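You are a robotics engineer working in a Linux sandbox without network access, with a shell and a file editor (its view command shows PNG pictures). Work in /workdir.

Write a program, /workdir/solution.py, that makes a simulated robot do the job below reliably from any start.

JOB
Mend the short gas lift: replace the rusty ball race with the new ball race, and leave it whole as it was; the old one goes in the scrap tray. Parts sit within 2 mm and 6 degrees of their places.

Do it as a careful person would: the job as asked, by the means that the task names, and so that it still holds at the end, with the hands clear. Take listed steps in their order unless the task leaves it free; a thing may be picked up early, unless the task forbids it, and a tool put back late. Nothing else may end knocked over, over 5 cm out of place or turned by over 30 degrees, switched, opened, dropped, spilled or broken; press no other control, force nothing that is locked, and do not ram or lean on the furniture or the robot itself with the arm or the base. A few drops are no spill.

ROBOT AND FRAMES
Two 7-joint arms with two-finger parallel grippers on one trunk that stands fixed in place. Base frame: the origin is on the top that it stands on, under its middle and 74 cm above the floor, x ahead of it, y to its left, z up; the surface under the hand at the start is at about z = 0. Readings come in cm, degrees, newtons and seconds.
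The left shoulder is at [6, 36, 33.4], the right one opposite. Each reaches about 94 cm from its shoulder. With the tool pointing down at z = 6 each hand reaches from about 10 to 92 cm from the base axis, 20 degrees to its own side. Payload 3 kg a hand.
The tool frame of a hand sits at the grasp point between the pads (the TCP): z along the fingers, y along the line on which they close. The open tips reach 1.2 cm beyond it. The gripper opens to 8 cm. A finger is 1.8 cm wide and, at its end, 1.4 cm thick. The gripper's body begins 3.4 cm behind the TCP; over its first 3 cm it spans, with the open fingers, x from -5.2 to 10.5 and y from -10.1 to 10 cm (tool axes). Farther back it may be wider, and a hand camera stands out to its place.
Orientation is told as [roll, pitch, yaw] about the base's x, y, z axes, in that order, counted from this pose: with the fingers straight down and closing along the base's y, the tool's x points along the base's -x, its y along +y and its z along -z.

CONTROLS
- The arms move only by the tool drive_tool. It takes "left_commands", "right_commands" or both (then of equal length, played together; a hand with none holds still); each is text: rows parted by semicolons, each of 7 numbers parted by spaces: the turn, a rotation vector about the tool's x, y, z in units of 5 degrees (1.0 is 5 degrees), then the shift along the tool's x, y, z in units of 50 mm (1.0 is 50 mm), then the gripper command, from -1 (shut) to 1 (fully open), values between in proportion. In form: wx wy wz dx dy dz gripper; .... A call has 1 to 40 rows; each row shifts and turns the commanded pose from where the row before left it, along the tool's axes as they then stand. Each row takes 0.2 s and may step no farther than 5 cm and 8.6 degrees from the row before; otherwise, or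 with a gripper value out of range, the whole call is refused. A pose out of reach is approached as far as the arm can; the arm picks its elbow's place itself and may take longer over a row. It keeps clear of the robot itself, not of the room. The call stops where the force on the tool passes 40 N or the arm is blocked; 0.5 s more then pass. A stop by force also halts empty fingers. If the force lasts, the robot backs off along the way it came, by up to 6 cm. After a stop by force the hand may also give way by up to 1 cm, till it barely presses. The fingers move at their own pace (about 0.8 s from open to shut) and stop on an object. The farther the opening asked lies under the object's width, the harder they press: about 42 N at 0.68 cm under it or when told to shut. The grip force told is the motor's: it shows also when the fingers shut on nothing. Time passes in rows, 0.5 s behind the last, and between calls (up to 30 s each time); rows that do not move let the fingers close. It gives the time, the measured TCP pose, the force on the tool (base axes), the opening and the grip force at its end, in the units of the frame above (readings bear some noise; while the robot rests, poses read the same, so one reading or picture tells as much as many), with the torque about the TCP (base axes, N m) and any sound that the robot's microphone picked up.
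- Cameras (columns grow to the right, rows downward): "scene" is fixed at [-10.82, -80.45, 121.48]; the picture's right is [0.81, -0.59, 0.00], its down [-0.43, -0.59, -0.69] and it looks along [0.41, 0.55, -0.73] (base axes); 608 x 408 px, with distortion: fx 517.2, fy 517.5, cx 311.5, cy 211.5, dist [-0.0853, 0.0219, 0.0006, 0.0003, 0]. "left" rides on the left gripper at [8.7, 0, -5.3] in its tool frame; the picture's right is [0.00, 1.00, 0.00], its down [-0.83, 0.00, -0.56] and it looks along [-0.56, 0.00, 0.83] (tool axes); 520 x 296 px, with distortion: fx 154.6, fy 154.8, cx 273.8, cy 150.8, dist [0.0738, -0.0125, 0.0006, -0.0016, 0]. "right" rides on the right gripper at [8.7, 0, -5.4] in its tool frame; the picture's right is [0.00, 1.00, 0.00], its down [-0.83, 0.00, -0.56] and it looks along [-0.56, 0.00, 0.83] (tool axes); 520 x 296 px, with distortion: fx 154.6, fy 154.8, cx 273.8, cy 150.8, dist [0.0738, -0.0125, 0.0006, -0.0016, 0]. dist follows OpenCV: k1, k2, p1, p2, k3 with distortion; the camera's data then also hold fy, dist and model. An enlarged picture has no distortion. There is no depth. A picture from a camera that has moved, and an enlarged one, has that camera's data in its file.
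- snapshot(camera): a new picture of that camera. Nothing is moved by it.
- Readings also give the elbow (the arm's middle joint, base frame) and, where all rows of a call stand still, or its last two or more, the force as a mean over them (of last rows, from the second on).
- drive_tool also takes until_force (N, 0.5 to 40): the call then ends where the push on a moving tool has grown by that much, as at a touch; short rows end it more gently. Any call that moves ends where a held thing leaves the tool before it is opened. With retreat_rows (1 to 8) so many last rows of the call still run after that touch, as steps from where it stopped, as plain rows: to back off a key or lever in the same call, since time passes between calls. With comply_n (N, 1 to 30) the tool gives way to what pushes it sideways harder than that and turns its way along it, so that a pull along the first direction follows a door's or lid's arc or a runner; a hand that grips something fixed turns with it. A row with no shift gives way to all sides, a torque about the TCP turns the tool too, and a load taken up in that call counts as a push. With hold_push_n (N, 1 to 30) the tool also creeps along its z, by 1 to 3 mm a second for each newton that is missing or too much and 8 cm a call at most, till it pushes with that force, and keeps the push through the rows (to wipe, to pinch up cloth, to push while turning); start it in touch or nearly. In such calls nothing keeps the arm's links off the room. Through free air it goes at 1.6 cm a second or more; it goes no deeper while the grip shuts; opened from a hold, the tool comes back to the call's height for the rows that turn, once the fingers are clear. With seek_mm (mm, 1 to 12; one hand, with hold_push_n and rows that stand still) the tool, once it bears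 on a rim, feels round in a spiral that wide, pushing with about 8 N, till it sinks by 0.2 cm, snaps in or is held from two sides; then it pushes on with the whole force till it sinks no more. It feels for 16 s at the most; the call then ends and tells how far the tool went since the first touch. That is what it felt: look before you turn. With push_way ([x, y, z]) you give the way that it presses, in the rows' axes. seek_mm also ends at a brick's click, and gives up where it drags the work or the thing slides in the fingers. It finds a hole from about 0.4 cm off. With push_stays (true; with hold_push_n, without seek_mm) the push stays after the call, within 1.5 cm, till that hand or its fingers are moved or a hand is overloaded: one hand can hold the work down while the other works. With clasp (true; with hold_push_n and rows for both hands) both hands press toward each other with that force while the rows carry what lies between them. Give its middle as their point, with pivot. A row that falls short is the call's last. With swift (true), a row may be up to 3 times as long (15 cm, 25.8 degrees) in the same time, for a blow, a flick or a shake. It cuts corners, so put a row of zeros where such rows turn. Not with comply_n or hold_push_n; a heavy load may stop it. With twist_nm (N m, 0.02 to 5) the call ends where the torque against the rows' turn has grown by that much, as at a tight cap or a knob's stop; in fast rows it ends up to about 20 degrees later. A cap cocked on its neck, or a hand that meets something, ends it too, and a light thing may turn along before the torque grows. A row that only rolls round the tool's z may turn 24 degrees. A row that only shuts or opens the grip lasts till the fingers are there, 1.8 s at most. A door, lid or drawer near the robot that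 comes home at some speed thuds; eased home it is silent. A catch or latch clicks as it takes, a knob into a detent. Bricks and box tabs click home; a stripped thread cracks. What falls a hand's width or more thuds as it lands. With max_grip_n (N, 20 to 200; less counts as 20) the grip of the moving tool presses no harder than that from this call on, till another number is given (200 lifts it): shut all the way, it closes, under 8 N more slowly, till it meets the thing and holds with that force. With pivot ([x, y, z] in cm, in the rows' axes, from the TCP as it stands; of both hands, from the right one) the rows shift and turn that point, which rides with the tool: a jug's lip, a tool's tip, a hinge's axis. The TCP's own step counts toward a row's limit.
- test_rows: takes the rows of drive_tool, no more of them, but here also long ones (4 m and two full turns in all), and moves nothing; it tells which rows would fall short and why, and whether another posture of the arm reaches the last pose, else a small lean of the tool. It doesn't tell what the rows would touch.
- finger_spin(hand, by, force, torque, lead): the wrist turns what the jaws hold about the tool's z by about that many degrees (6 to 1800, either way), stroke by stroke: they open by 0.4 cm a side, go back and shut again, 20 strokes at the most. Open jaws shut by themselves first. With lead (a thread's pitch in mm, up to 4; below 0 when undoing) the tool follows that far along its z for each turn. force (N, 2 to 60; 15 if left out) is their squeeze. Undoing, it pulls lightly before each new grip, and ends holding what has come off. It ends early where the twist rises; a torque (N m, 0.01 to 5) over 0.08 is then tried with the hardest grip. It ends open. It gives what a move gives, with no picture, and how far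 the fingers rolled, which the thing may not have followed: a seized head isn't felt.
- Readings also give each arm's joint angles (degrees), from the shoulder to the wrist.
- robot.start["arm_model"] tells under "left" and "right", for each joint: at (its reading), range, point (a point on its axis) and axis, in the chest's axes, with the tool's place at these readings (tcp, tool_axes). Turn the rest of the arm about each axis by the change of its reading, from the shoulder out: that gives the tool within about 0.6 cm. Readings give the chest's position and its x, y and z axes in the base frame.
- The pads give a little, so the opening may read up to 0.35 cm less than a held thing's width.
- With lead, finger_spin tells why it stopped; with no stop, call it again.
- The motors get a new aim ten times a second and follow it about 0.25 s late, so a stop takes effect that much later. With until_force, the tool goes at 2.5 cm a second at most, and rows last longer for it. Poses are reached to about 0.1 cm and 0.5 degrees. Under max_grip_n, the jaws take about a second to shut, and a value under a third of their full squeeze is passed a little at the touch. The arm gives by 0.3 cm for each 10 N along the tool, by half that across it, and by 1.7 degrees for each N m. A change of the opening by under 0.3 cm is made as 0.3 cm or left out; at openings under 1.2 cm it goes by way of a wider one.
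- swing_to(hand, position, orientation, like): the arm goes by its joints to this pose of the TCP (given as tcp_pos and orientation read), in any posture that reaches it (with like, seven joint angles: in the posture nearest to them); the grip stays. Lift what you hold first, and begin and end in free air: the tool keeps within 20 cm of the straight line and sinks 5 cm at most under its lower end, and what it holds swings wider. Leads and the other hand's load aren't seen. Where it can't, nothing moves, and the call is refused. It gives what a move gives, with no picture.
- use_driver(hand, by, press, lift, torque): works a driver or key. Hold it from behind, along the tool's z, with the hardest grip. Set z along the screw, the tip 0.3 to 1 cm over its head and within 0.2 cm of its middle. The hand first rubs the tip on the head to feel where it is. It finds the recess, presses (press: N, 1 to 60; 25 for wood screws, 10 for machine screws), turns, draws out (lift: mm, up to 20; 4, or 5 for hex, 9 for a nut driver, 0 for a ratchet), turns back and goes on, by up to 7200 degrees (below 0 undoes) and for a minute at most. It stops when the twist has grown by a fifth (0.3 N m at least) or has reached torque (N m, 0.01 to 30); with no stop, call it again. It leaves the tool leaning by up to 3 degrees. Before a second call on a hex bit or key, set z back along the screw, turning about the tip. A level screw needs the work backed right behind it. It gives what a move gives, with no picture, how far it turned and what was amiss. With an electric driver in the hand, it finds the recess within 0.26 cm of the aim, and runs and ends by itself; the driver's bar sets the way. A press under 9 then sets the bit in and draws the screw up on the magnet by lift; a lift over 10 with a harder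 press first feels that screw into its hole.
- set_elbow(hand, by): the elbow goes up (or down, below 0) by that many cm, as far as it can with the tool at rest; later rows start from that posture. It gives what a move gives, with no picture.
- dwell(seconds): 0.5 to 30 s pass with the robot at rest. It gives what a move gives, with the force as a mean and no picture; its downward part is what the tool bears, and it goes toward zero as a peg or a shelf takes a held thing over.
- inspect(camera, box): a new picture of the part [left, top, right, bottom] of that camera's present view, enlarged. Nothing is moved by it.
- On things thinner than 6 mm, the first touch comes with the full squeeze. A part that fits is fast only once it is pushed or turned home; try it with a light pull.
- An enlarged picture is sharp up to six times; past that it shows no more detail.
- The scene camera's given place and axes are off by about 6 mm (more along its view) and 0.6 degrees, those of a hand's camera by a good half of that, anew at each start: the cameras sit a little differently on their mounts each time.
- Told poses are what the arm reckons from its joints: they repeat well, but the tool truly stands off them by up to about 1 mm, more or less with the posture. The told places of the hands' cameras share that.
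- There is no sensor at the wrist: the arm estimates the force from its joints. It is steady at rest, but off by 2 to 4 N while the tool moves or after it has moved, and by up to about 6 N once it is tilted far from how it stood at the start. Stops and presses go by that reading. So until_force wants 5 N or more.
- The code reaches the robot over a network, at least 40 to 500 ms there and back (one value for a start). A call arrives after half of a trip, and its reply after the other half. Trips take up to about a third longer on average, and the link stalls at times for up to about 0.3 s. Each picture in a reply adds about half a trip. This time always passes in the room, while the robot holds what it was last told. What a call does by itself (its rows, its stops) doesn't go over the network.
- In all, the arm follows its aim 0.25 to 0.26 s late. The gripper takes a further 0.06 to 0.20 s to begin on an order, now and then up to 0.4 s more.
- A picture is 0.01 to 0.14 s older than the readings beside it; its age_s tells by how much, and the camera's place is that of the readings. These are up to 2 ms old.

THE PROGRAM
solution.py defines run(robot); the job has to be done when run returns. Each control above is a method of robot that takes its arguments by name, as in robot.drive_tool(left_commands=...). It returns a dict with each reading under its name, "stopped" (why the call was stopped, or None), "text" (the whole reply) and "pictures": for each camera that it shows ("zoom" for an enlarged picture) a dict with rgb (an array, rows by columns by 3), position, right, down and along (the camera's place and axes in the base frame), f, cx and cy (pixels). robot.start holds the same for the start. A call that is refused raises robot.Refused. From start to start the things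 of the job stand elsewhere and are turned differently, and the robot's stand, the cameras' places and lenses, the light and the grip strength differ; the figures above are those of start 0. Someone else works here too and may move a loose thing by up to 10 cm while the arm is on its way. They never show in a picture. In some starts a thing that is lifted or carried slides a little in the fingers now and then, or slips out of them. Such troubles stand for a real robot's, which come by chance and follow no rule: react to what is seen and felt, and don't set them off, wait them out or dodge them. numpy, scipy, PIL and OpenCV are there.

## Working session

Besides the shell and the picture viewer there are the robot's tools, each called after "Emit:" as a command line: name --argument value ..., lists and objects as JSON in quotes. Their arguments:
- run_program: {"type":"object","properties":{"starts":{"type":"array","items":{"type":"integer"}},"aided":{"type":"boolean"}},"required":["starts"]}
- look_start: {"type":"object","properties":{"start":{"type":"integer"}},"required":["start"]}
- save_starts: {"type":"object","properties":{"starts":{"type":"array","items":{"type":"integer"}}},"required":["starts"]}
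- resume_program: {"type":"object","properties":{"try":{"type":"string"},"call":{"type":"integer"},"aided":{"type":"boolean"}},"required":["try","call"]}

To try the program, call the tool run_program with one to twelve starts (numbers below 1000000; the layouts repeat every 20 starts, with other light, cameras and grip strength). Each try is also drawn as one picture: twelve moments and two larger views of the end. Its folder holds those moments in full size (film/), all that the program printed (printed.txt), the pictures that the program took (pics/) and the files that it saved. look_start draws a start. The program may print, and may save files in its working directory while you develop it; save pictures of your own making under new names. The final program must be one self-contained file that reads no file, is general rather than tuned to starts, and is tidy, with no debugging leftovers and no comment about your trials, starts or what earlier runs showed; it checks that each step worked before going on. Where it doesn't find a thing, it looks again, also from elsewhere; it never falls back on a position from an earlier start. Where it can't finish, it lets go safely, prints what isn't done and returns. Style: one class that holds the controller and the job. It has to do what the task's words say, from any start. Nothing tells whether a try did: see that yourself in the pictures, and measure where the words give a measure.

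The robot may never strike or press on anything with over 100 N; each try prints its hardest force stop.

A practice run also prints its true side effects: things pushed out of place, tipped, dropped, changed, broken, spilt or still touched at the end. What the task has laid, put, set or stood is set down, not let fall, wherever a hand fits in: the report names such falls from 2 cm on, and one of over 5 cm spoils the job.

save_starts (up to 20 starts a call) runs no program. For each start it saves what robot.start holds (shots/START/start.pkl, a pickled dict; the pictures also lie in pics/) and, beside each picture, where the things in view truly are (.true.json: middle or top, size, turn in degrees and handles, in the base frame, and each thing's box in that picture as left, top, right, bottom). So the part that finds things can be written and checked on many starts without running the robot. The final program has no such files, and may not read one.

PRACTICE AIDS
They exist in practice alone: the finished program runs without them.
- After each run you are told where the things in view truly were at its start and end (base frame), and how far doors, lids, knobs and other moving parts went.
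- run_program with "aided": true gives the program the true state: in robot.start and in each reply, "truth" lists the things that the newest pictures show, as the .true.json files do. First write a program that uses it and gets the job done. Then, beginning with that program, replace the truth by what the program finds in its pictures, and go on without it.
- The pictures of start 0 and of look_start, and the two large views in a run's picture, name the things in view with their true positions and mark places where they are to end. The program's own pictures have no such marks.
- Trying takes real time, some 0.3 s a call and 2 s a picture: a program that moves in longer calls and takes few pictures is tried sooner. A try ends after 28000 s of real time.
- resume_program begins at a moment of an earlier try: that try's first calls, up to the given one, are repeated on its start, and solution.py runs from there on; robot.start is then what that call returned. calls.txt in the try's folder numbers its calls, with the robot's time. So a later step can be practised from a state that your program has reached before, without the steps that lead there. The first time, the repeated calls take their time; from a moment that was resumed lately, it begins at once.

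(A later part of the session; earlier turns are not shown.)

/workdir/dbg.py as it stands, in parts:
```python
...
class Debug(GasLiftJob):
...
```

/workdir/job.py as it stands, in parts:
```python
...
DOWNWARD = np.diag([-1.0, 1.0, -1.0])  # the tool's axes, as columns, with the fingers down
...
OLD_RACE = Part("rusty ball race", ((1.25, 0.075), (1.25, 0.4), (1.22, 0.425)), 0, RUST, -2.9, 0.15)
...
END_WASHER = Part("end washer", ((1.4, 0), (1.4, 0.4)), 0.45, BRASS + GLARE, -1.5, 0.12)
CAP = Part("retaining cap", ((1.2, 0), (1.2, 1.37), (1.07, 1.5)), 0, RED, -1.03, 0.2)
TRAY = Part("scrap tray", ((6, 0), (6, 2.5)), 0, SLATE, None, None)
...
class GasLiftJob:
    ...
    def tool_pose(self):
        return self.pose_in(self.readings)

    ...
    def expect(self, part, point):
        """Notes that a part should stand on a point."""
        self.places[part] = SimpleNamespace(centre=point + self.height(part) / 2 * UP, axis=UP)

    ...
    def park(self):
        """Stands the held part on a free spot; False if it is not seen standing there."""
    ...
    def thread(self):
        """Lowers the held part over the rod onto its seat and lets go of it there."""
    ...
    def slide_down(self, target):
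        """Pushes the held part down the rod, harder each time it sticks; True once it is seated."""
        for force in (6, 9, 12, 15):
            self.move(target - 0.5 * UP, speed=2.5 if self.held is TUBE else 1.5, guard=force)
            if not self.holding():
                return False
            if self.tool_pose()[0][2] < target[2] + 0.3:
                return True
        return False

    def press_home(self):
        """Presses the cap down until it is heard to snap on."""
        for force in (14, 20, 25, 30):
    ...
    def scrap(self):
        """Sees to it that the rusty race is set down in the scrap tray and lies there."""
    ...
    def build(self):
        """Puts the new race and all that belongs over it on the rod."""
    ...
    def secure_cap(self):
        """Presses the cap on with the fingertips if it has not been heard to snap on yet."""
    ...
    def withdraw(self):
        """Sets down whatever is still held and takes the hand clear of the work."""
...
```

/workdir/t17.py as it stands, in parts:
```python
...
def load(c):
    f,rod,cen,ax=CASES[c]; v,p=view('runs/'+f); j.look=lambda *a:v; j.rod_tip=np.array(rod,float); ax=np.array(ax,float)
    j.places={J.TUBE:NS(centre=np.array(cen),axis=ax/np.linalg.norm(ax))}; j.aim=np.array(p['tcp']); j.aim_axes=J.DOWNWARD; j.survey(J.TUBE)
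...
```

```bash
cd /workdir && cp job.py job_v5.py && python - <<'E'
s=open('job.py').read()
a='''            if self.tool_pose()[0][2] < target[2] + 0.3:
                return True
        return False
'''
b='''            if self.tool_pose()[0][2] < target[2] + 0.3:
                return True
            if self.readings["left_wrist_force"][2] > 8:  # wedged: more force would spring it out
                return False
        return False
'''
assert s.count(a)==1
open('job.py','w').write(s.replace(a,b))
E
awk 'length>100' job.py; grep -v '^$' runs/046_start2019/printed.txt | grep -E " fit v.*(scrap tray|retaining cap|rusty|end washer)" | tail -12 | cut -c1-120; ls shots/2019
```

```text
t=44.2   fit v015 end washer [ 32.1  -21.94  21.01]  merit 1.37 met 0.83 ERR [0.1  0.06 0.01] tilt 0
t=65.5   fit v018 end washer [31.94  1.5   1.13]  merit 1.71 met 0.96 ERR [0.04 0.   0.03] tilt 0
t=151.3   fit v029 rusty ball race [ 31.95 -21.9   19.88]  merit 1.13 met 0.72 ERR [-0.05  0.    0.18] tilt 0
t=168.3   fit v032 rusty ball race [ 31.96 -21.9   19.87]  merit 1.12 met 0.72 ERR [-0.04 -0.    0.17] tilt 0
t=180.3   fit v034 scrap tray [22.76  0.82  1.34] [ 0.348 -0.933  0.095] merit 1.67 met 0.86 ERR [ 0.56  0.12 -0.86] til
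t=187.2   fit v036 scrap tray [22.56  0.8   2.03] [ 0.35  -0.937  0.011] merit 1.63 met 0.94 ERR [ 0.36  0.1  -0.17] til
t=198.1   fit v037 rusty ball race [22.61  0.79  1.9 ]  merit 1.49 met 0.82 ERR [ 0.11 -0.01  0.3 ] tilt 0
t=198.1   fit v038 scrap tray [22.73  0.8   1.69] [ 0.357 -0.934 -0.02 ] merit 1.76 met 1.00 ERR [ 0.53  0.1  -0.51] til
t=354.6   fit v064 end washer [32.12  1.5   1.07]  merit 1.60 met 0.81 ERR [ 0.22 -0.   -0.03] tilt 0
t=363.2   fit v066 end washer [32.    1.52  1.13]  merit 1.71 met 0.95 ERR [0.1  0.02 0.03] tilt 0
t=366.8   fit v067 end washer [31.94  1.49  1.15]  merit 1.71 met 0.97 ERR [ 0.04 -0.01  0.05] tilt 0
t=377.5   fit v068 end washer [ 32.13 -21.9   25.48] [-0.012  0.002  1.   ] merit 1.47 met 0.83 ERR [ 0.13  0.   -0.02] 
pics
start.pkl
```

```bash
cd /workdir && python - <<'E'
import pickle,base64,numpy as np
s=pickle.load(open('shots/2019/start.pkl','rb')); s={k:v for k,v in s.items() if k!='truth'}
left={k:v for k,v in s['pictures']['left'].items() if k!='rgb'}; s['pictures']={'left':left}
mount=pickle.load(open('runs/046_start2019/v068.pkl','rb'))['mount']
blob=base64.b64encode(pickle.dumps((s,mount))).decode()
open('resume_jam.py','w').write('''
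import pickle, base64
FIRST, MOUNT = pickle.loads(base64.b64decode(%r))
FIRST['pictures']['left']['rgb'] = np.zeros((296, 520, 3))
class Proxy:
    def __init__(self, robot): self.robot, self.start = robot, FIRST
    def __getattr__(self, name): return getattr(self.robot, name)
def run(robot):
    j = Debug(Proxy(robot)); j.readings.update(robot.start); j.aim = j.tool_pose()[0]; j.aim_axes = DOWNWARD
    j.mount_turn, j.mount_shift = MOUNT; j.rod_tip = np.array([32.11, -21.95, 22.33]); j.rod_sightings = [j.rod_tip]
    j.opening, j.held, j.scrapped = 0, END_WASHER, True
    j.places[TRAY] = SimpleNamespace(centre=np.array([22.7, 0.8, 1.8]), axis=np.array([0.357, -0.934, 0]))
    j.expect(OLD_RACE, np.array([22.6, 0.8, 1.5])); j.expect(CAP, np.array([30.4, -4.5, 0.9])); j.expect(END_WASHER, np.array([31.9, 1.5, 0.9]))
    print('wedged', j.readings['left_wrist_force'][2] > 8)
    if not j.thread(): print('parked', j.park())
    j.build(); j.secure_cap(); j.scrap(); j.withdraw(); print('finished')
    print('\\n' * 2600)
'''%blob)
E
cat job.py dbg.py resume_jam.py > solution.py
```

```text
(no output)
```

Emit:
resume_program --try "046_start2019" --call 256 --aided true

```text
start 2019: the program ran to its end; ended at 481 s after 67 calls; force stops 0; side effects: none; picture: runs/050_start2019/film.png
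truly, at the start (base frame, cm): new ball race middle [24.0, -9.0, 2.0], turned -90.0 degrees; outer tube middle [32.0, -22.0, 15.5], turned -90.0 degrees; nylon washer middle [32.0, -22.0, 20.6], turned -90.0 degrees; end washer middle [32.0, -22.0, 21.0], turned -90.0 degrees; retaining cap middle [32.0, -22.0, 22.0], turned -90.0 degrees; lift scrap top [22.2, 0.7, 1.3], turned 111.0 degrees
truly, at the end (base frame, cm): outer tube middle [32.0, -22.0, 15.5], turned -98.0 degrees; nylon washer middle [32.0, -21.9, 20.6], turned -71.0 degrees; end washer middle [32.0, -22.0, 21.0], turned -88.0 degrees; retaining cap middle [32.0, -21.9, 22.0], turned -90.0 degrees; rusty ball race middle [22.5, 0.8, 1.6], turned -90.0 degrees; lift scrap top [22.2, 0.7, 1.3], turned 111.0 degrees; scrap tray middle [22.2, 0.7, 2.2], turned 111.0 degrees
```

```bash
cd /workdir && cp job.py solution.py && d=$(ls -d runs/0[45][0-9]* | tail -1) && echo $d && grep -v '^$' $d/printed.txt | cut -c1-150 | head -62; grep -v '^$' $d/printed.txt | tail -4 | cut -c1-150
```

```text
runs/050_start2019
wedged True
t=383.4 #1 drive [32.06, -21.99, 23.99] [0.0, -0.1, 0.0] F [1.8, 0.3, -1.1] w 2.62 q 64 20 2 105 -1 55 66  
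t=384.2 #2 drive [32.07, -21.97, 25.65] [0.0, -0.1, 0.0] F [1.6, -1.1, -0.7] w 2.62 q 64 19 3 104 -1 57 66  
t=384.2   nofit v001 end washer score 0.23 met 0.18
t=387.1 #5 swing [32.51, 1.55, 26.65] [-0.2, -0.1, 0.0] F [0.2, -0.9, -0.1] w 2.62 q 54 -14 -2 145 0 49 53  
t=390.8 #6 drive [32.54, 1.47, 4.14] [-0.2, -0.1, -0.1] F [1.3, -0.5, 0.0] w 2.62 q 53 19 0 148 0 12 52  
t=394.0 #7 drive [32.5, 1.52, 2.18] [-0.1, -0.1, -0.1] F [0.4, -1.1, 0.0] w 2.62 q 53 23 0 147 0 10 52 {'until_force': 6} TOUCH
t=395.0 #8 drive [32.51, 1.52, 2.18] [-0.1, -0.1, -0.1] F [0.4, -1.0, 0.4] w 3.83 q 53 23 0 147 0 10 52  
t=396.6 #9 drive [32.51, 1.52, 6.68] [-0.2, -0.1, -0.1] F [0.7, -2.1, -0.6] w 3.83 q 53 15 0 149 0 16 52  
t=396.6   fit v003 end washer [32.5   1.46  1.12]  merit 1.68 met 0.95 ERR [0.1  0.06 0.02] tilt 0
parked True
t=398.3 #11 drive [32.48, 1.54, 8.7] [-0.2, -0.1, -0.1] F [-0.2, -0.5, -0.5] w 3.83 q 53 11 0 150 0 19 52  
t=400.1 #12 drive [32.5, 1.54, 26.62] [-0.2, -0.1, -0.1] F [0.7, 0.2, -0.3] w 3.83 q 51 -14 1 145 0 49 52  
t=402.2 #13 swing [32.07, -21.94, 26.51] [-0.1, -0.1, -0.1] F [2.3, -0.4, 1.4] w 3.83 q 63 18 3 104 -1 58 66  
t=402.2   nofit v004 lower thrust washer score 0.24 met 0.17
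t=402.2   nofit v004 upper thrust washer score 0.23 met 0.09
t=402.2   fit v004 outer tube [ 32.12 -21.92  15.47]  merit 1.16 met 0.75 ERR [ 0.12  0.08 -0.03] tilt 0
t=402.2   fit v004 nylon washer [ 32.01 -21.86  20.73]  merit 1.69 met 0.91 ERR [0.01 0.04 0.13] tilt 0
t=404.9 #15 swing [32.48, 1.45, 26.55] [-0.3, -0.1, -0.1] F [2.2, -0.6, 0.3] w 3.83 q 51 -14 2 145 1 49 52  
t=404.9   fit v005 end washer [32.69  1.46  1.05]  merit 1.68 met 0.90 ERR [ 0.29  0.06 -0.05] tilt 0
t=406.4 #18 drive [32.47, 1.46, 26.53] [-0.2, -0.1, -0.1] F [2.2, -0.6, 0.3] w 3.83 q 51 -14 2 145 1 49 52  
t=413.2 #19 drive [32.71, 1.48, 11.03] [-0.1, -0.1, -0.1] F [2.7, 0.3, 1.7] w 3.83 q 49 7 3 150 -1 23 53 {'until_force': 10} 
t=413.2   fit v007 end washer [32.56  1.45  1.11]  merit 1.69 met 0.93 ERR [0.16 0.05 0.01] tilt 0
t=416.8 #21 drive [32.6, 1.41, 4.78] [-0.1, -0.1, -0.1] F [1.4, 1.1, 0.2] w 3.83 q 50 18 2 148 -2 14 54 {'until_force': 10} 
t=416.8   fit v008 end washer [32.5   1.45  1.13]  merit 1.69 met 0.97 ERR [0.1  0.05 0.03] tilt 0
t=418.2 #23 drive [32.49, 1.47, 4.8] [-0.2, -0.1, -0.1] F [1.4, 0.7, 0.1] w 3.83 q 50 18 2 148 -2 13 54  
t=419.8 #24 drive [32.5, 1.44, 2.51] [-0.1, -0.1, -0.1] F [2.3, 0.1, 1.5] w 3.83 q 50 22 1 147 -3 10 55 {'until_force': 8} 
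t=421.1 #25 drive [32.49, 1.43, 2.17] [0.0, -0.1, -0.1] F [1.1, -0.3, 4.0] w 3.83 q 51 23 1 147 -3 10 55 {'until_force': 8} 
t=422.5 #26 drive [32.49, 1.42, 2.18] [-0.1, -0.1, -0.1] F [1.0, -0.7, 4.3] w 2.66 q 51 23 1 147 -3 10 55  
t=423.7 #27 drive [32.49, 1.43, 4.1] [0.0, -0.1, -0.1] F [1.4, 0.1, -1.9] w 2.66 q 50 20 2 148 -3 12 54  
t=425.9 #28 drive [32.54, 1.51, 26.64] [0.0, 0.0, -0.1] F [0.9, -1.3, -2.0] w 2.66 q 48 -14 4 145 1 49 51  
t=427.9 #29 swing [32.07, -21.98, 26.6] [0.0, -0.1, -0.1] F [2.5, 0.6, -1.3] w 2.66 q 64 18 2 104 -1 58 66  
t=427.9   fit v009 end washer [ 32.14 -21.95  25.52] [-0.012 -0.001  1.   ] merit 1.43 met 0.79 ERR [0.14 0.05 0.02] tilt 0
t=429.7 #31 drive [32.1, -21.95, 24.39] [0.0, -0.1, -0.1] F [1.3, -0.6, 1.0] w 2.66 q 64 20 2 105 -1 55 66  
t=432.5 #32 drive [32.1, -21.94, 22.05] [0.0, -0.1, -0.1] F [1.4, -0.3, 2.3] w 2.68 q 64 22 2 106 -1 52 66 {'until_force': 6} TOUCH
t=433.6 #33 drive [32.1, -21.94, 22.03] [0.0, -0.1, -0.1] F [1.4, -0.6, 1.7] w 3.98 q 64 22 2 106 -1 52 66  
t=435.0 #34 drive [32.02, -21.95, 25.58] [0.0, -0.1, -0.1] F [0.6, -1.8, -0.5] w 3.98 q 63 19 3 104 -1 56 66  
t=435.8 #35 drive [32.05, -21.94, 26.5] [0.0, -0.1, -0.1] F [1.1, -0.5, -1.4] w 3.98 q 63 18 3 104 -1 58 66  
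t=436.6 #36 drive [32.05, -21.94, 26.49] [0.0, -0.1, -0.1] F [1.1, -0.6, -1.4] w 3.98 q 63 18 3 104 -1 58 66  
t=436.6   fit v010 outer tube [ 32.12 -21.89  15.45]  merit 1.06 met 0.71 ERR [ 0.12  0.11 -0.05] tilt 0
t=436.6   fit v010 end washer [ 32.1  -21.89  20.99]  merit 1.43 met 0.83 ERR [ 0.1   0.11 -0.01] tilt 0
t=439.0 #38 swing [30.37, -4.45, 26.51] [-0.1, -0.1, -0.1] F [0.3, -2.1, -0.6] w 3.98 q 58 -8 1 138 0 49 59  
t=439.0   fit v011 retaining cap [30.71 -4.44  1.23]  merit 1.72 met 0.94 ERR [ 0.31  0.06 -0.47] tilt 0
t=440.1 #40 swing [30.71, -4.44, 26.5] [0.0, 0.0, -0.1] F [0.1, -1.6, -1.4] w 3.98 q 58 -8 1 138 0 50 58  
t=441.7 #42 drive [30.7, -4.44, 26.49] [0.0, 0.0, -0.1] F [0.0, -1.6, -1.3] w 3.59 q 58 -8 1 138 0 50 58  
t=448.6 #43 drive [30.7, -4.46, 10.81] [0.0, -0.1, -0.1] F [2.0, -1.3, 0.0] w 3.59 q 56 12 2 143 -1 26 59 {'until_force': 10} 
t=448.6   fit v013 retaining cap [30.58 -4.42  1.46]  merit 1.75 met 0.99 ERR [ 0.18  0.08 -0.24] tilt 0
t=451.9 #45 drive [30.59, -4.4, 5.34] [0.0, -0.1, -0.1] F [0.8, -0.5, 0.6] w 3.59 q 57 21 2 142 -2 18 60 {'until_force': 10} 
t=451.9   fit v014 retaining cap [30.52 -4.43  1.59]  merit 1.59 met 0.87 ERR [ 0.12  0.07 -0.11] tilt 0
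t=453.2 #47 drive [30.57, -4.39, 5.29] [0.0, -0.1, -0.1] F [0.9, -0.2, 0.5] w 3.59 q 57 21 2 142 -2 18 60  
t=455.1 #48 drive [30.58, -4.39, 2.62] [0.0, -0.1, -0.1] F [1.2, 0.2, 0.1] w 3.59 q 57 25 1 140 -2 14 60 {'until_force': 8} 
t=456.3 #49 drive [30.56, -4.39, 2.27] [0.0, -0.1, -0.1] F [1.4, 0.1, 0.7] w 3.59 q 57 26 1 140 -2 14 60 {'until_force': 8} 
t=457.5 #50 drive [30.56, -4.39, 2.27] [0.0, -0.1, -0.1] F [1.6, 0.2, 0.9] w 2.31 q 57 26 1 140 -2 14 60  
t=458.7 #51 drive [30.54, -4.39, 4.27] [0.0, -0.1, -0.1] F [0.7, -1.1, -1.5] w 2.31 q 57 22 2 141 -2 16 60  
t=460.9 #52 drive [30.46, -4.36, 26.75] [0.0, 0.0, -0.1] F [1.2, -0.5, -0.5] w 2.31 q 55 -8 4 138 1 50 58  
t=462.7 #53 swing [32.08, -21.96, 26.75] [0.0, -0.1, -0.1] F [0.9, 0.2, -0.8] w 2.31 q 64 18 2 104 -1 58 66  
t=462.7   fit v015 retaining cap [ 32.02 -21.98  26.11] [-0.008  0.005  1.   ] merit 1.48 met 0.76 ERR [0.12 0.02 0.01] tilt 0
t=464.4 #55 drive [32.16, -21.92, 24.51] [0.0, -0.1, -0.1] F [1.0, -0.8, 0.0] w 2.31 q 63 20 3 105 -1 55 66  
t=466.6 #56 drive [32.18, -21.9, 22.74] [0.0, -0.1, -0.1] F [0.7, -0.8, 2.6] w 2.31 q 63 21 3 106 -1 53 66 {'until_force': 6} TOUCH
t=468.4 #57 drive [32.21, -21.93, 22.71] [-0.2, -0.2, -0.1] F [0.8, 1.8, 12.7] w 2.31 q 63 21 3 106 -1 53 66 {'hold_push_n': 14} 
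t=470.2 #58 drive [32.22, -21.9, 22.62] [-0.2, -0.1, -0.1] F [-2.8, 6.8, 20.4] w 2.31 q 63 21 3 106 -1 53 66 {'hold_push_n': 20}  heard: snap
t=471.7 #59 drive [32.22, -21.88, 22.61] [-0.2, -0.1, -0.1] F [0.7, -1.0, 1.2] w 3.63 q 63 21 3 106 -1 53 66  
t=477.6   fit v017 rusty ball race [22.62  0.83  1.88]  merit 1.46 met 0.79 ERR [0.12 0.03 0.28] tilt 0
t=477.6   fit v018 scrap tray [22.72  0.81  1.68] [ 0.358 -0.933 -0.023] merit 1.77 met 1.00 ERR [ 0.52  0.11 -0.52] tilt 0
t=481.1 #67 drive [22.66, 0.82, 44.04] [0.1, 0.1, -0.1] F [0.4, -0.4, -1.1] w 3.63 q 62 -31 2 133 1 78 64  
finished
```

```bash
cd /workdir && cmp job.py solution.py && md5sum solution.py && tail -4 solution.py
```

```text
821df3ef2b50c5133edb7683e349b479  solution.py


def run(robot):
    GasLiftJob(robot).run()
```

Emit:
run_program --starts '[3000,3101,3202,3303,3404,3505,3606,3707,3808,3909]'

```text
start 3000: the program ran to its end; ended at 413 s after 284 calls; force stops 1, the hardest at 40 N; side effects: none; picture: runs/051_start3000/film.png
truly, at the start (base frame, cm): new ball race middle [24.0, -9.0, 2.0], turned -90.0 degrees; outer tube middle [32.0, -22.0, 15.5], turned -90.0 degrees; nylon washer middle [32.0, -22.0, 20.6], turned -90.0 degrees; end washer middle [32.0, -22.0, 21.0], turned -90.0 degrees; retaining cap middle [32.0, -22.0, 22.0], turned -90.0 degrees; lift scrap top [35.0, 0.0, 1.3], turned -90.0 degrees
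truly, at the end (base frame, cm): new ball race middle [32.0, -22.0, 19.6], turned -90.0 degrees; outer tube middle [32.1, -22.0, 15.5], turned -90.0 degrees; nylon washer middle [32.0, -22.0, 20.6], turned -127.0 degrees; end washer middle [32.0, -22.0, 21.0], turned -90.0 degrees; retaining cap middle [32.0, -22.0, 22.0], turned -90.0 degrees; rusty ball race middle [35.4, 0.1, 1.6], turned -91.0 degrees; lift scrap top [35.0, 0.1, 1.3], turned -90.0 degrees; scrap tray middle [35.0, 0.1, 2.2], turned -90.0 degrees
Done: find the lift, the new race and the tray.
Done: take the lift apart.
Done: put the rusty race in the scrap tray.
Done: put the lift together with the new race.
Done: press the cap home.
Done: check that the rusty race is still in the tray.

start 3101: the program ran to its end; ended at 468 s after 283 calls; force stops 0; side effects: none; picture: runs/051_start3101/film.png
truly, at the start (base frame, cm): new ball race middle [24.0, -9.0, 2.0], turned -90.0 degrees; outer tube middle [32.0, -22.0, 15.5], turned -90.0 degrees; nylon washer middle [32.0, -22.0, 20.6], turned -90.0 degrees; end washer middle [32.0, -22.0, 21.0], turned -90.0 degrees; retaining cap middle [32.0, -22.0, 22.0], turned -90.0 degrees; lift scrap top [35.0, 0.0, 1.3], turned -90.0 degrees; clamped gas spring middle [32.0, -22.0, 11.6], turned -90.0 degrees; gas lift leaflet middle [59.5, -26.7, 13.3], turned -86.0 degrees; gas lift kit board middle [32.0, -22.0, 1.3], turned -90.0 degrees
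truly, at the end (base frame, cm): outer tube middle [32.1, -22.0, 15.5], turned -90.0 degrees; nylon washer middle [32.0, -22.0, 20.6], turned -88.0 degrees; end washer middle [32.0, -22.0, 21.0], turned -90.0 degrees; retaining cap middle [32.0, -22.0, 22.0], turned -90.0 degrees; rusty ball race middle [35.4, 0.0, 1.6], turned -90.0 degrees; lift scrap top [35.0, 0.0, 1.3], turned -90.0 degrees; scrap tray middle [35.0, 0.0, 2.2], turned -90.0 degrees
Done: find the lift, the new race and the tray.
Done: take the lift apart.
Done: put the rusty race in the scrap tray.
Done: put the lift together with the new race.
Done: press the cap home.
Done: check that the rusty race is still in the tray.

start 3202: the program ran to its end; ended at 791 s after 453 calls; force stops 0; side effects: none; picture: runs/051_start3202/film.png
truly, at the start (base frame, cm): new ball race middle [24.0, -9.0, 2.0], turned -90.0 degrees; outer tube middle [32.0, -22.0, 15.5], turned -90.0 degrees; nylon washer middle [32.0, -22.0, 20.6], turned -90.0 degrees; end washer middle [32.0, -22.0, 21.0], turned -90.0 degrees; retaining cap middle [32.0, -22.0, 22.0], turned -90.0 degrees; lift scrap top [35.0, 0.0, 1.3], turned -90.0 degrees
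truly, at the end (base frame, cm): outer tube middle [32.1, -22.0, 15.5], turned -135.0 degrees; nylon washer middle [32.0, -22.0, 20.6], turned -90.0 degrees; end washer middle [32.0, -22.0, 21.0], turned -89.0 degrees; retaining cap middle [32.0, -22.0, 22.0], turned -107.0 degrees; rusty ball race middle [35.4, 0.0, 1.6], turned -90.0 degrees; lift scrap top [35.0, 0.0, 1.3], turned -90.0 degrees; scrap tray middle [35.0, 0.0, 2.2], turned -90.0 degrees
Done: find the lift, the new race and the tray.
More than the end washer came off the rod; putting it back.
Done: take the lift apart.
Done: put the rusty race in the scrap tray.
The outer tube has slipped out of the fingers.
The outer tube has slipped out of the fingers.
The outer tube has slipped out of the fingers.
Done: put the lift together with the new race.
Done: press the cap home.
Done: check that the rusty race is still in the tray.

start 3303: the program ran to its end; ended at 421 s after 290 calls; force stops 0; side effects: none; picture: runs/051_start3303/film.png
truly, at the start (base frame, cm): new ball race middle [24.0, -9.0, 2.0], turned -90.0 degrees; outer tube middle [32.0, -22.0, 15.5], turned -90.0 degrees; nylon washer middle [32.0, -22.0, 20.6], turned -90.0 degrees; end washer middle [32.0, -22.0, 21.0], turned -90.0 degrees; retaining cap middle [32.0, -22.0, 22.0], turned -90.0 degrees; lift scrap top [35.0, 0.0, 1.3], turned -90.0 degrees; gas lift leaflet middle [59.7, -30.1, 13.3], turned -93.0 degrees; clamped gas spring middle [32.0, -22.0, 11.6], turned -90.0 degrees
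truly, at the end (base frame, cm): new ball race middle [32.0, -22.0, 19.6], turned -90.0 degrees; outer tube middle [32.0, -22.1, 15.5], turned -90.0 degrees; nylon washer middle [32.0, -22.0, 20.6], turned -59.0 degrees; end washer middle [32.0, -22.0, 21.0], turned -90.0 degrees; retaining cap middle [32.0, -22.0, 22.0], turned -90.0 degrees; rusty ball race middle [35.4, 0.0, 1.6], turned -90.0 degrees; lift scrap top [35.0, 0.0, 1.3], turned -90.0 degrees; scrap tray middle [35.0, 0.0, 2.2], turned -90.0 degrees
Done: find the lift, the new race and the tray.
Done: take the lift apart.
Done: put the rusty race in the scrap tray.
Done: put the lift together with the new race.
Done: press the cap home.
Done: check that the rusty race is still in the tray.

start 3404: the program ran to its end; ended at 405 s after 284 calls; force stops 0; side effects: none; picture: runs/051_start3404/film.png
truly, at the start (base frame, cm): new ball race middle [24.0, -9.0, 2.0], turned -90.0 degrees; outer tube middle [32.0, -22.0, 15.5], turned -90.0 degrees; nylon washer middle [32.0, -22.0, 20.6], turned -90.0 degrees; end washer middle [32.0, -22.0, 21.0], turned -90.0 degrees; retaining cap middle [32.0, -22.0, 22.0], turned -90.0 degrees; lift scrap top [35.0, 0.0, 1.3], turned -90.0 degrees; clamped gas spring middle [32.0, -22.0, 11.6], turned -90.0 degrees
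truly, at the end (base frame, cm): outer tube middle [32.1, -22.0, 15.5], turned -90.0 degrees; nylon washer middle [32.0, -22.0, 20.6], turned -111.0 degrees; end washer middle [32.0, -22.0, 21.0], turned -90.0 degrees; retaining cap middle [32.0, -22.0, 22.0], turned -90.0 degrees; rusty ball race middle [35.5, 0.0, 1.6], turned -89.0 degrees; lift scrap top [35.0, 0.0, 1.3], turned -90.0 degrees; scrap tray middle [35.0, 0.0, 2.2], turned -90.0 degrees
Done: find the lift, the new race and the tray.
Done: take the lift apart.
Done: put the rusty race in the scrap tray.
Done: put the lift together with the new race.
Done: press the cap home.
Done: check that the rusty race is still in the tray.

start 3505: the program ran to its end; ended at 395 s after 284 calls; force stops 0; side effects: none; picture: runs/051_start3505/film.png
truly, at the start (base frame, cm): outer tube middle [32.0, -17.0, 15.5], turned -90.0 degrees; nylon washer middle [32.0, -17.0, 20.6], turned -90.0 degrees; end washer middle [32.0, -17.0, 21.0], turned -90.0 degrees; retaining cap middle [32.0, -17.0, 22.0], turned -90.0 degrees; lift scrap top [35.0, 5.0, 1.3], turned -90.0 degrees; gas lift leaflet middle [58.9, -12.1, 13.3], turned -92.0 degrees; scrap tray middle [35.0, 5.0, 2.2], turned -90.0 degrees
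truly, at the end (base frame, cm): outer tube middle [32.1, -17.0, 15.5], turned -90.0 degrees; nylon washer middle [32.0, -17.0, 20.6], turned -74.0 degrees; end washer middle [32.0, -17.0, 21.0], turned -90.0 degrees; retaining cap middle [32.0, -17.0, 22.0], turned -90.0 degrees; rusty ball race middle [35.4, 5.0, 1.6], turned -90.0 degrees; lift scrap top [35.0, 5.0, 1.3], turned -90.0 degrees; scrap tray middle [35.0, 5.0, 2.2], turned -90.0 degrees; teal t-shirt middle [14.2, -93.0, 5.1], its own corners (two of the hem, then the upper outer ends) [[16.9, -83.4, 0.2], [15.1, -88.2, 0.1], [4.6, -83.3, 1.3], [9.5, -84.9, 0.5]], the middle of its top edge [14.5, -96.5, 9.0], 12% lying open
Done: find the lift, the new race and the tray.
Done: take the lift apart.
Done: put the rusty race in the scrap tray.
Done: put the lift together with the new race.
Done: press the cap home.
Done: check that the rusty race is still in the tray.

start 3606: the program ran to its end; ended at 446 s after 284 calls; force stops 0; side effects: none; picture: runs/051_start3606/film.png
truly, at the start (base frame, cm): new ball race middle [24.0, -9.0, 2.0], turned -90.0 degrees; outer tube middle [32.0, -22.0, 15.5], turned -90.0 degrees; nylon washer middle [32.0, -22.0, 20.6], turned -90.0 degrees; end washer middle [32.0, -22.0, 21.0], turned -90.0 degrees; retaining cap middle [32.0, -22.0, 22.0], turned -90.0 degrees; lift scrap top [35.0, 0.0, 1.3], turned -90.0 degrees; clamped gas spring middle [32.0, -22.0, 11.6], turned -90.0 degrees; scrap tray middle [35.0, 0.0, 2.2], turned -90.0 degrees
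truly, at the end (base frame, cm): outer tube middle [32.0, -22.1, 15.5], turned -88.0 degrees; nylon washer middle [32.0, -22.0, 20.6], turned -112.0 degrees; end washer middle [32.0, -22.0, 21.0], turned -90.0 degrees; retaining cap middle [32.0, -22.0, 22.0], turned -90.0 degrees; rusty ball race middle [35.5, 0.0, 1.6], turned -74.0 degrees; lift scrap top [35.0, 0.0, 1.3], turned -90.0 degrees; scrap tray middle [35.0, 0.0, 2.2], turned -90.0 degrees
Done: find the lift, the new race and the tray.
Done: take the lift apart.
Done: put the rusty race in the scrap tray.
Done: put the lift together with the new race.
Done: press the cap home.
Done: check that the rusty race is still in the tray.

start 3707: the program ran to its end; ended at 449 s after 288 calls; force stops 0; side effects: none; picture: runs/051_start3707/film.png
truly, at the start (base frame, cm): new ball race middle [24.0, -4.0, 2.0], turned -90.0 degrees; outer tube middle [32.0, -17.0, 15.5], turned -90.0 degrees; nylon washer middle [32.0, -17.0, 20.6], turned -90.0 degrees; end washer middle [32.0, -17.0, 21.0], turned -90.0 degrees; retaining cap middle [32.0, -17.0, 22.0], turned -90.0 degrees; lift scrap top [35.0, 5.0, 1.3], turned -90.0 degrees
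truly, at the end (base frame, cm): outer tube middle [32.1, -17.0, 15.5], turned -90.0 degrees; nylon washer middle [32.0, -17.0, 20.6], turned -90.0 degrees; end washer middle [32.0, -17.0, 21.0], turned -90.0 degrees; retaining cap middle [32.0, -17.0, 22.0], turned -90.0 degrees; rusty ball race middle [35.5, 4.9, 1.6], turned -90.0 degrees; lift scrap top [35.0, 5.0, 1.3], turned -90.0 degrees; scrap tray middle [35.0, 5.0, 2.2], turned -90.0 degrees; teal t-shirt middle [14.2, -93.0, 5.1], its own corners (two of the hem, then the upper outer ends) [[16.9, -83.4, 0.2], [15.1, -88.2, 0.1], [4.6, -83.3, 1.3], [9.5, -84.9, 0.5]], the middle of its top edge [14.5, -96.5, 9.0], 12% lying open
Done: find the lift, the new race and the tray.
Done: take the lift apart.
Done: put the rusty race in the scrap tray.
Done: put the lift together with the new race.
Done: press the cap home.
Done: check that the rusty race is still in the tray.

start 3808: the program ran to its end; ended at 415 s after 293 calls; force stops 0; side effects: none; picture: runs/051_start3808/film.png
truly, at the start (base frame, cm): new ball race middle [24.0, -9.0, 2.0], turned -90.0 degrees; outer tube middle [32.0, -22.0, 15.5], turned -90.0 degrees; nylon washer middle [32.0, -22.0, 20.6], turned -90.0 degrees; end washer middle [32.0, -22.0, 21.0], turned -90.0 degrees; retaining cap middle [32.0, -22.0, 22.0], turned -90.0 degrees; lift scrap top [26.8, 0.0, 1.3], turned -8.0 degrees
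truly, at the end (base frame, cm): outer tube middle [32.1, -22.1, 15.5], turned -90.0 degrees; rusty ball race middle [26.6, -0.4, 1.6], turned -165.0 degrees; lift scrap top [26.8, 0.0, 1.3], turned -8.0 degrees; scrap tray middle [26.8, 0.0, 2.2], turned -8.0 degrees
Done: find the lift, the new race and the tray.
Done: take the lift apart.
Done: put the rusty race in the scrap tray.
Done: put the lift together with the new race.
Done: press the cap home.
Done: check that the rusty race is still in the tray.

start 3909: the program ran to its end; ended at 458 s after 310 calls; force stops 0; side effects: none; picture: runs/051_start3909/film.png
truly, at the start (base frame, cm): new ball race middle [24.0, -9.0, 2.0], turned -90.0 degrees; outer tube middle [32.0, -22.0, 15.5], turned -90.0 degrees; nylon washer middle [32.0, -22.0, 20.6], turned -90.0 degrees; end washer middle [32.0, -22.0, 21.0], turned -90.0 degrees; retaining cap middle [32.0, -22.0, 22.0], turned -90.0 degrees; lift scrap top [35.0, 0.0, 1.3], turned -90.0 degrees; clamped gas spring middle [32.0, -22.0, 11.6], turned -90.0 degrees; gas lift leaflet middle [60.1, -31.0, 13.3], turned -91.0 degrees
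truly, at the end (base frame, cm): outer tube middle [32.1, -22.0, 15.5], turned -73.0 degrees; nylon washer middle [32.1, -22.0, 20.6], turned -113.0 degrees; end washer middle [32.0, -22.0, 21.0], turned -114.0 degrees; retaining cap middle [32.0, -22.0, 22.0], turned -90.0 degrees; rusty ball race middle [35.4, -0.1, 1.6], turned -90.0 degrees; lift scrap top [35.0, 0.0, 1.3], turned -90.0 degrees; scrap tray middle [35.0, 0.0, 2.2], turned -90.0 degrees
Done: find the lift, the new race and the tray.
Done: take the lift apart.
Done: put the rusty race in the scrap tray.
The outer tube has slipped out of the fingers.
Done: put the lift together with the new race.
Done: press the cap home.
Done: check that the rusty race is still in the tray.
```

```bash
cd /workdir && md5sum solution.py job.py && ls runs | tail -15 && cat chk.py && cat chk2.py
```

```text
821df3ef2b50c5133edb7683e349b479  solution.py
821df3ef2b50c5133edb7683e349b479  job.py
046_start2018
046_start2019
047_start2019
048_start2019
050_start2019
051_start3000
051_start3101
051_start3202
051_start3303
051_start3404
051_start3505
051_start3606
051_start3707
051_start3808
051_start3909
"""Strip of the views over the rod, and the last view of the tray, for each try."""
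import sys,glob,json,cv2,numpy as np
rows=[]
for d in sorted(glob.glob('runs/'+sys.argv[1])):
    P=[(f,json.load(open(f))) for f in sorted(glob.glob(d+'/pics/*_zoom.json'))]
    pos=lambda p:np.array(p['position'])
    over=[f for f,p in P if abs(pos(p)[0]-23.3)<1.2 and pos(p)[1]<-10.5 and 30.5<pos(p)[2]<33.5]
    files=over[-13:]+[P[-1][0]]
    ims=[]
    for f in files:
        im=cv2.imread(f[:-5]+'.png'); h,w=im.shape[:2]; s=min(h,w)
        im=cv2.resize(im[(h-s)//2:(h+s)//2,(w-s)//2:(w+s)//2],(110,110),interpolation=cv2.INTER_AREA)
        cv2.putText(im,f.split('/')[-1][:3] if ims else d.split('start')[1],(2,12),0,0.45,(0,255,255),1); ims.append(im)
    rows.append(np.hstack(ims+[np.zeros((110,110,3),np.uint8)]*(14-len(ims))))
cv2.imwrite('v/m.png',np.vstack(rows))
"""Cap and tube before and after, from each try's own pictures."""
import sys,glob,json,cv2,numpy as np,job as J
from tr import j
np.set_printoptions(suppress=True,precision=2)
def view(f):
    p=json.load(open(f)); p={k:np.array(v) if isinstance(v,list) else v for k,v in p.items()}
    p['rgb']=cv2.imread(f[:-5]+'.png')[:,:,::-1].copy(); return j.develop(p),p
for d in sorted(glob.glob('runs/044*')+glob.glob('runs/045*')):
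    P=[(f,json.load(open(f))) for f in sorted(glob.glob(d+'/pics/*_zoom.json'))]
    over=[f for f,p in P if abs(p['position'][0]-23.3)<1.6 and p['position'][1]<-10 and 30<p['position'][2]<34]
    out=[]
    for f in (over[0],over[-1]):
        v,p=view(f); c=np.array([32,round(p['position'][1]/5+0.4)*5-2,22.0])
        a=j.fit(v,J.CAP,[(c,J.UP)],1.2,1.2); b=j.fit(v,J.CAP,[(a.centre,J.UP)],0.5,0.5,True)
        out.append((a.centre,b.axis))
    print(d[9:].ljust(12),'cap moved by',out[1][0]-out[0][0],'cm; axis by %.1f deg'%np.degrees(np.arccos(min(1,out[0][1]@out[1][1]))))
```

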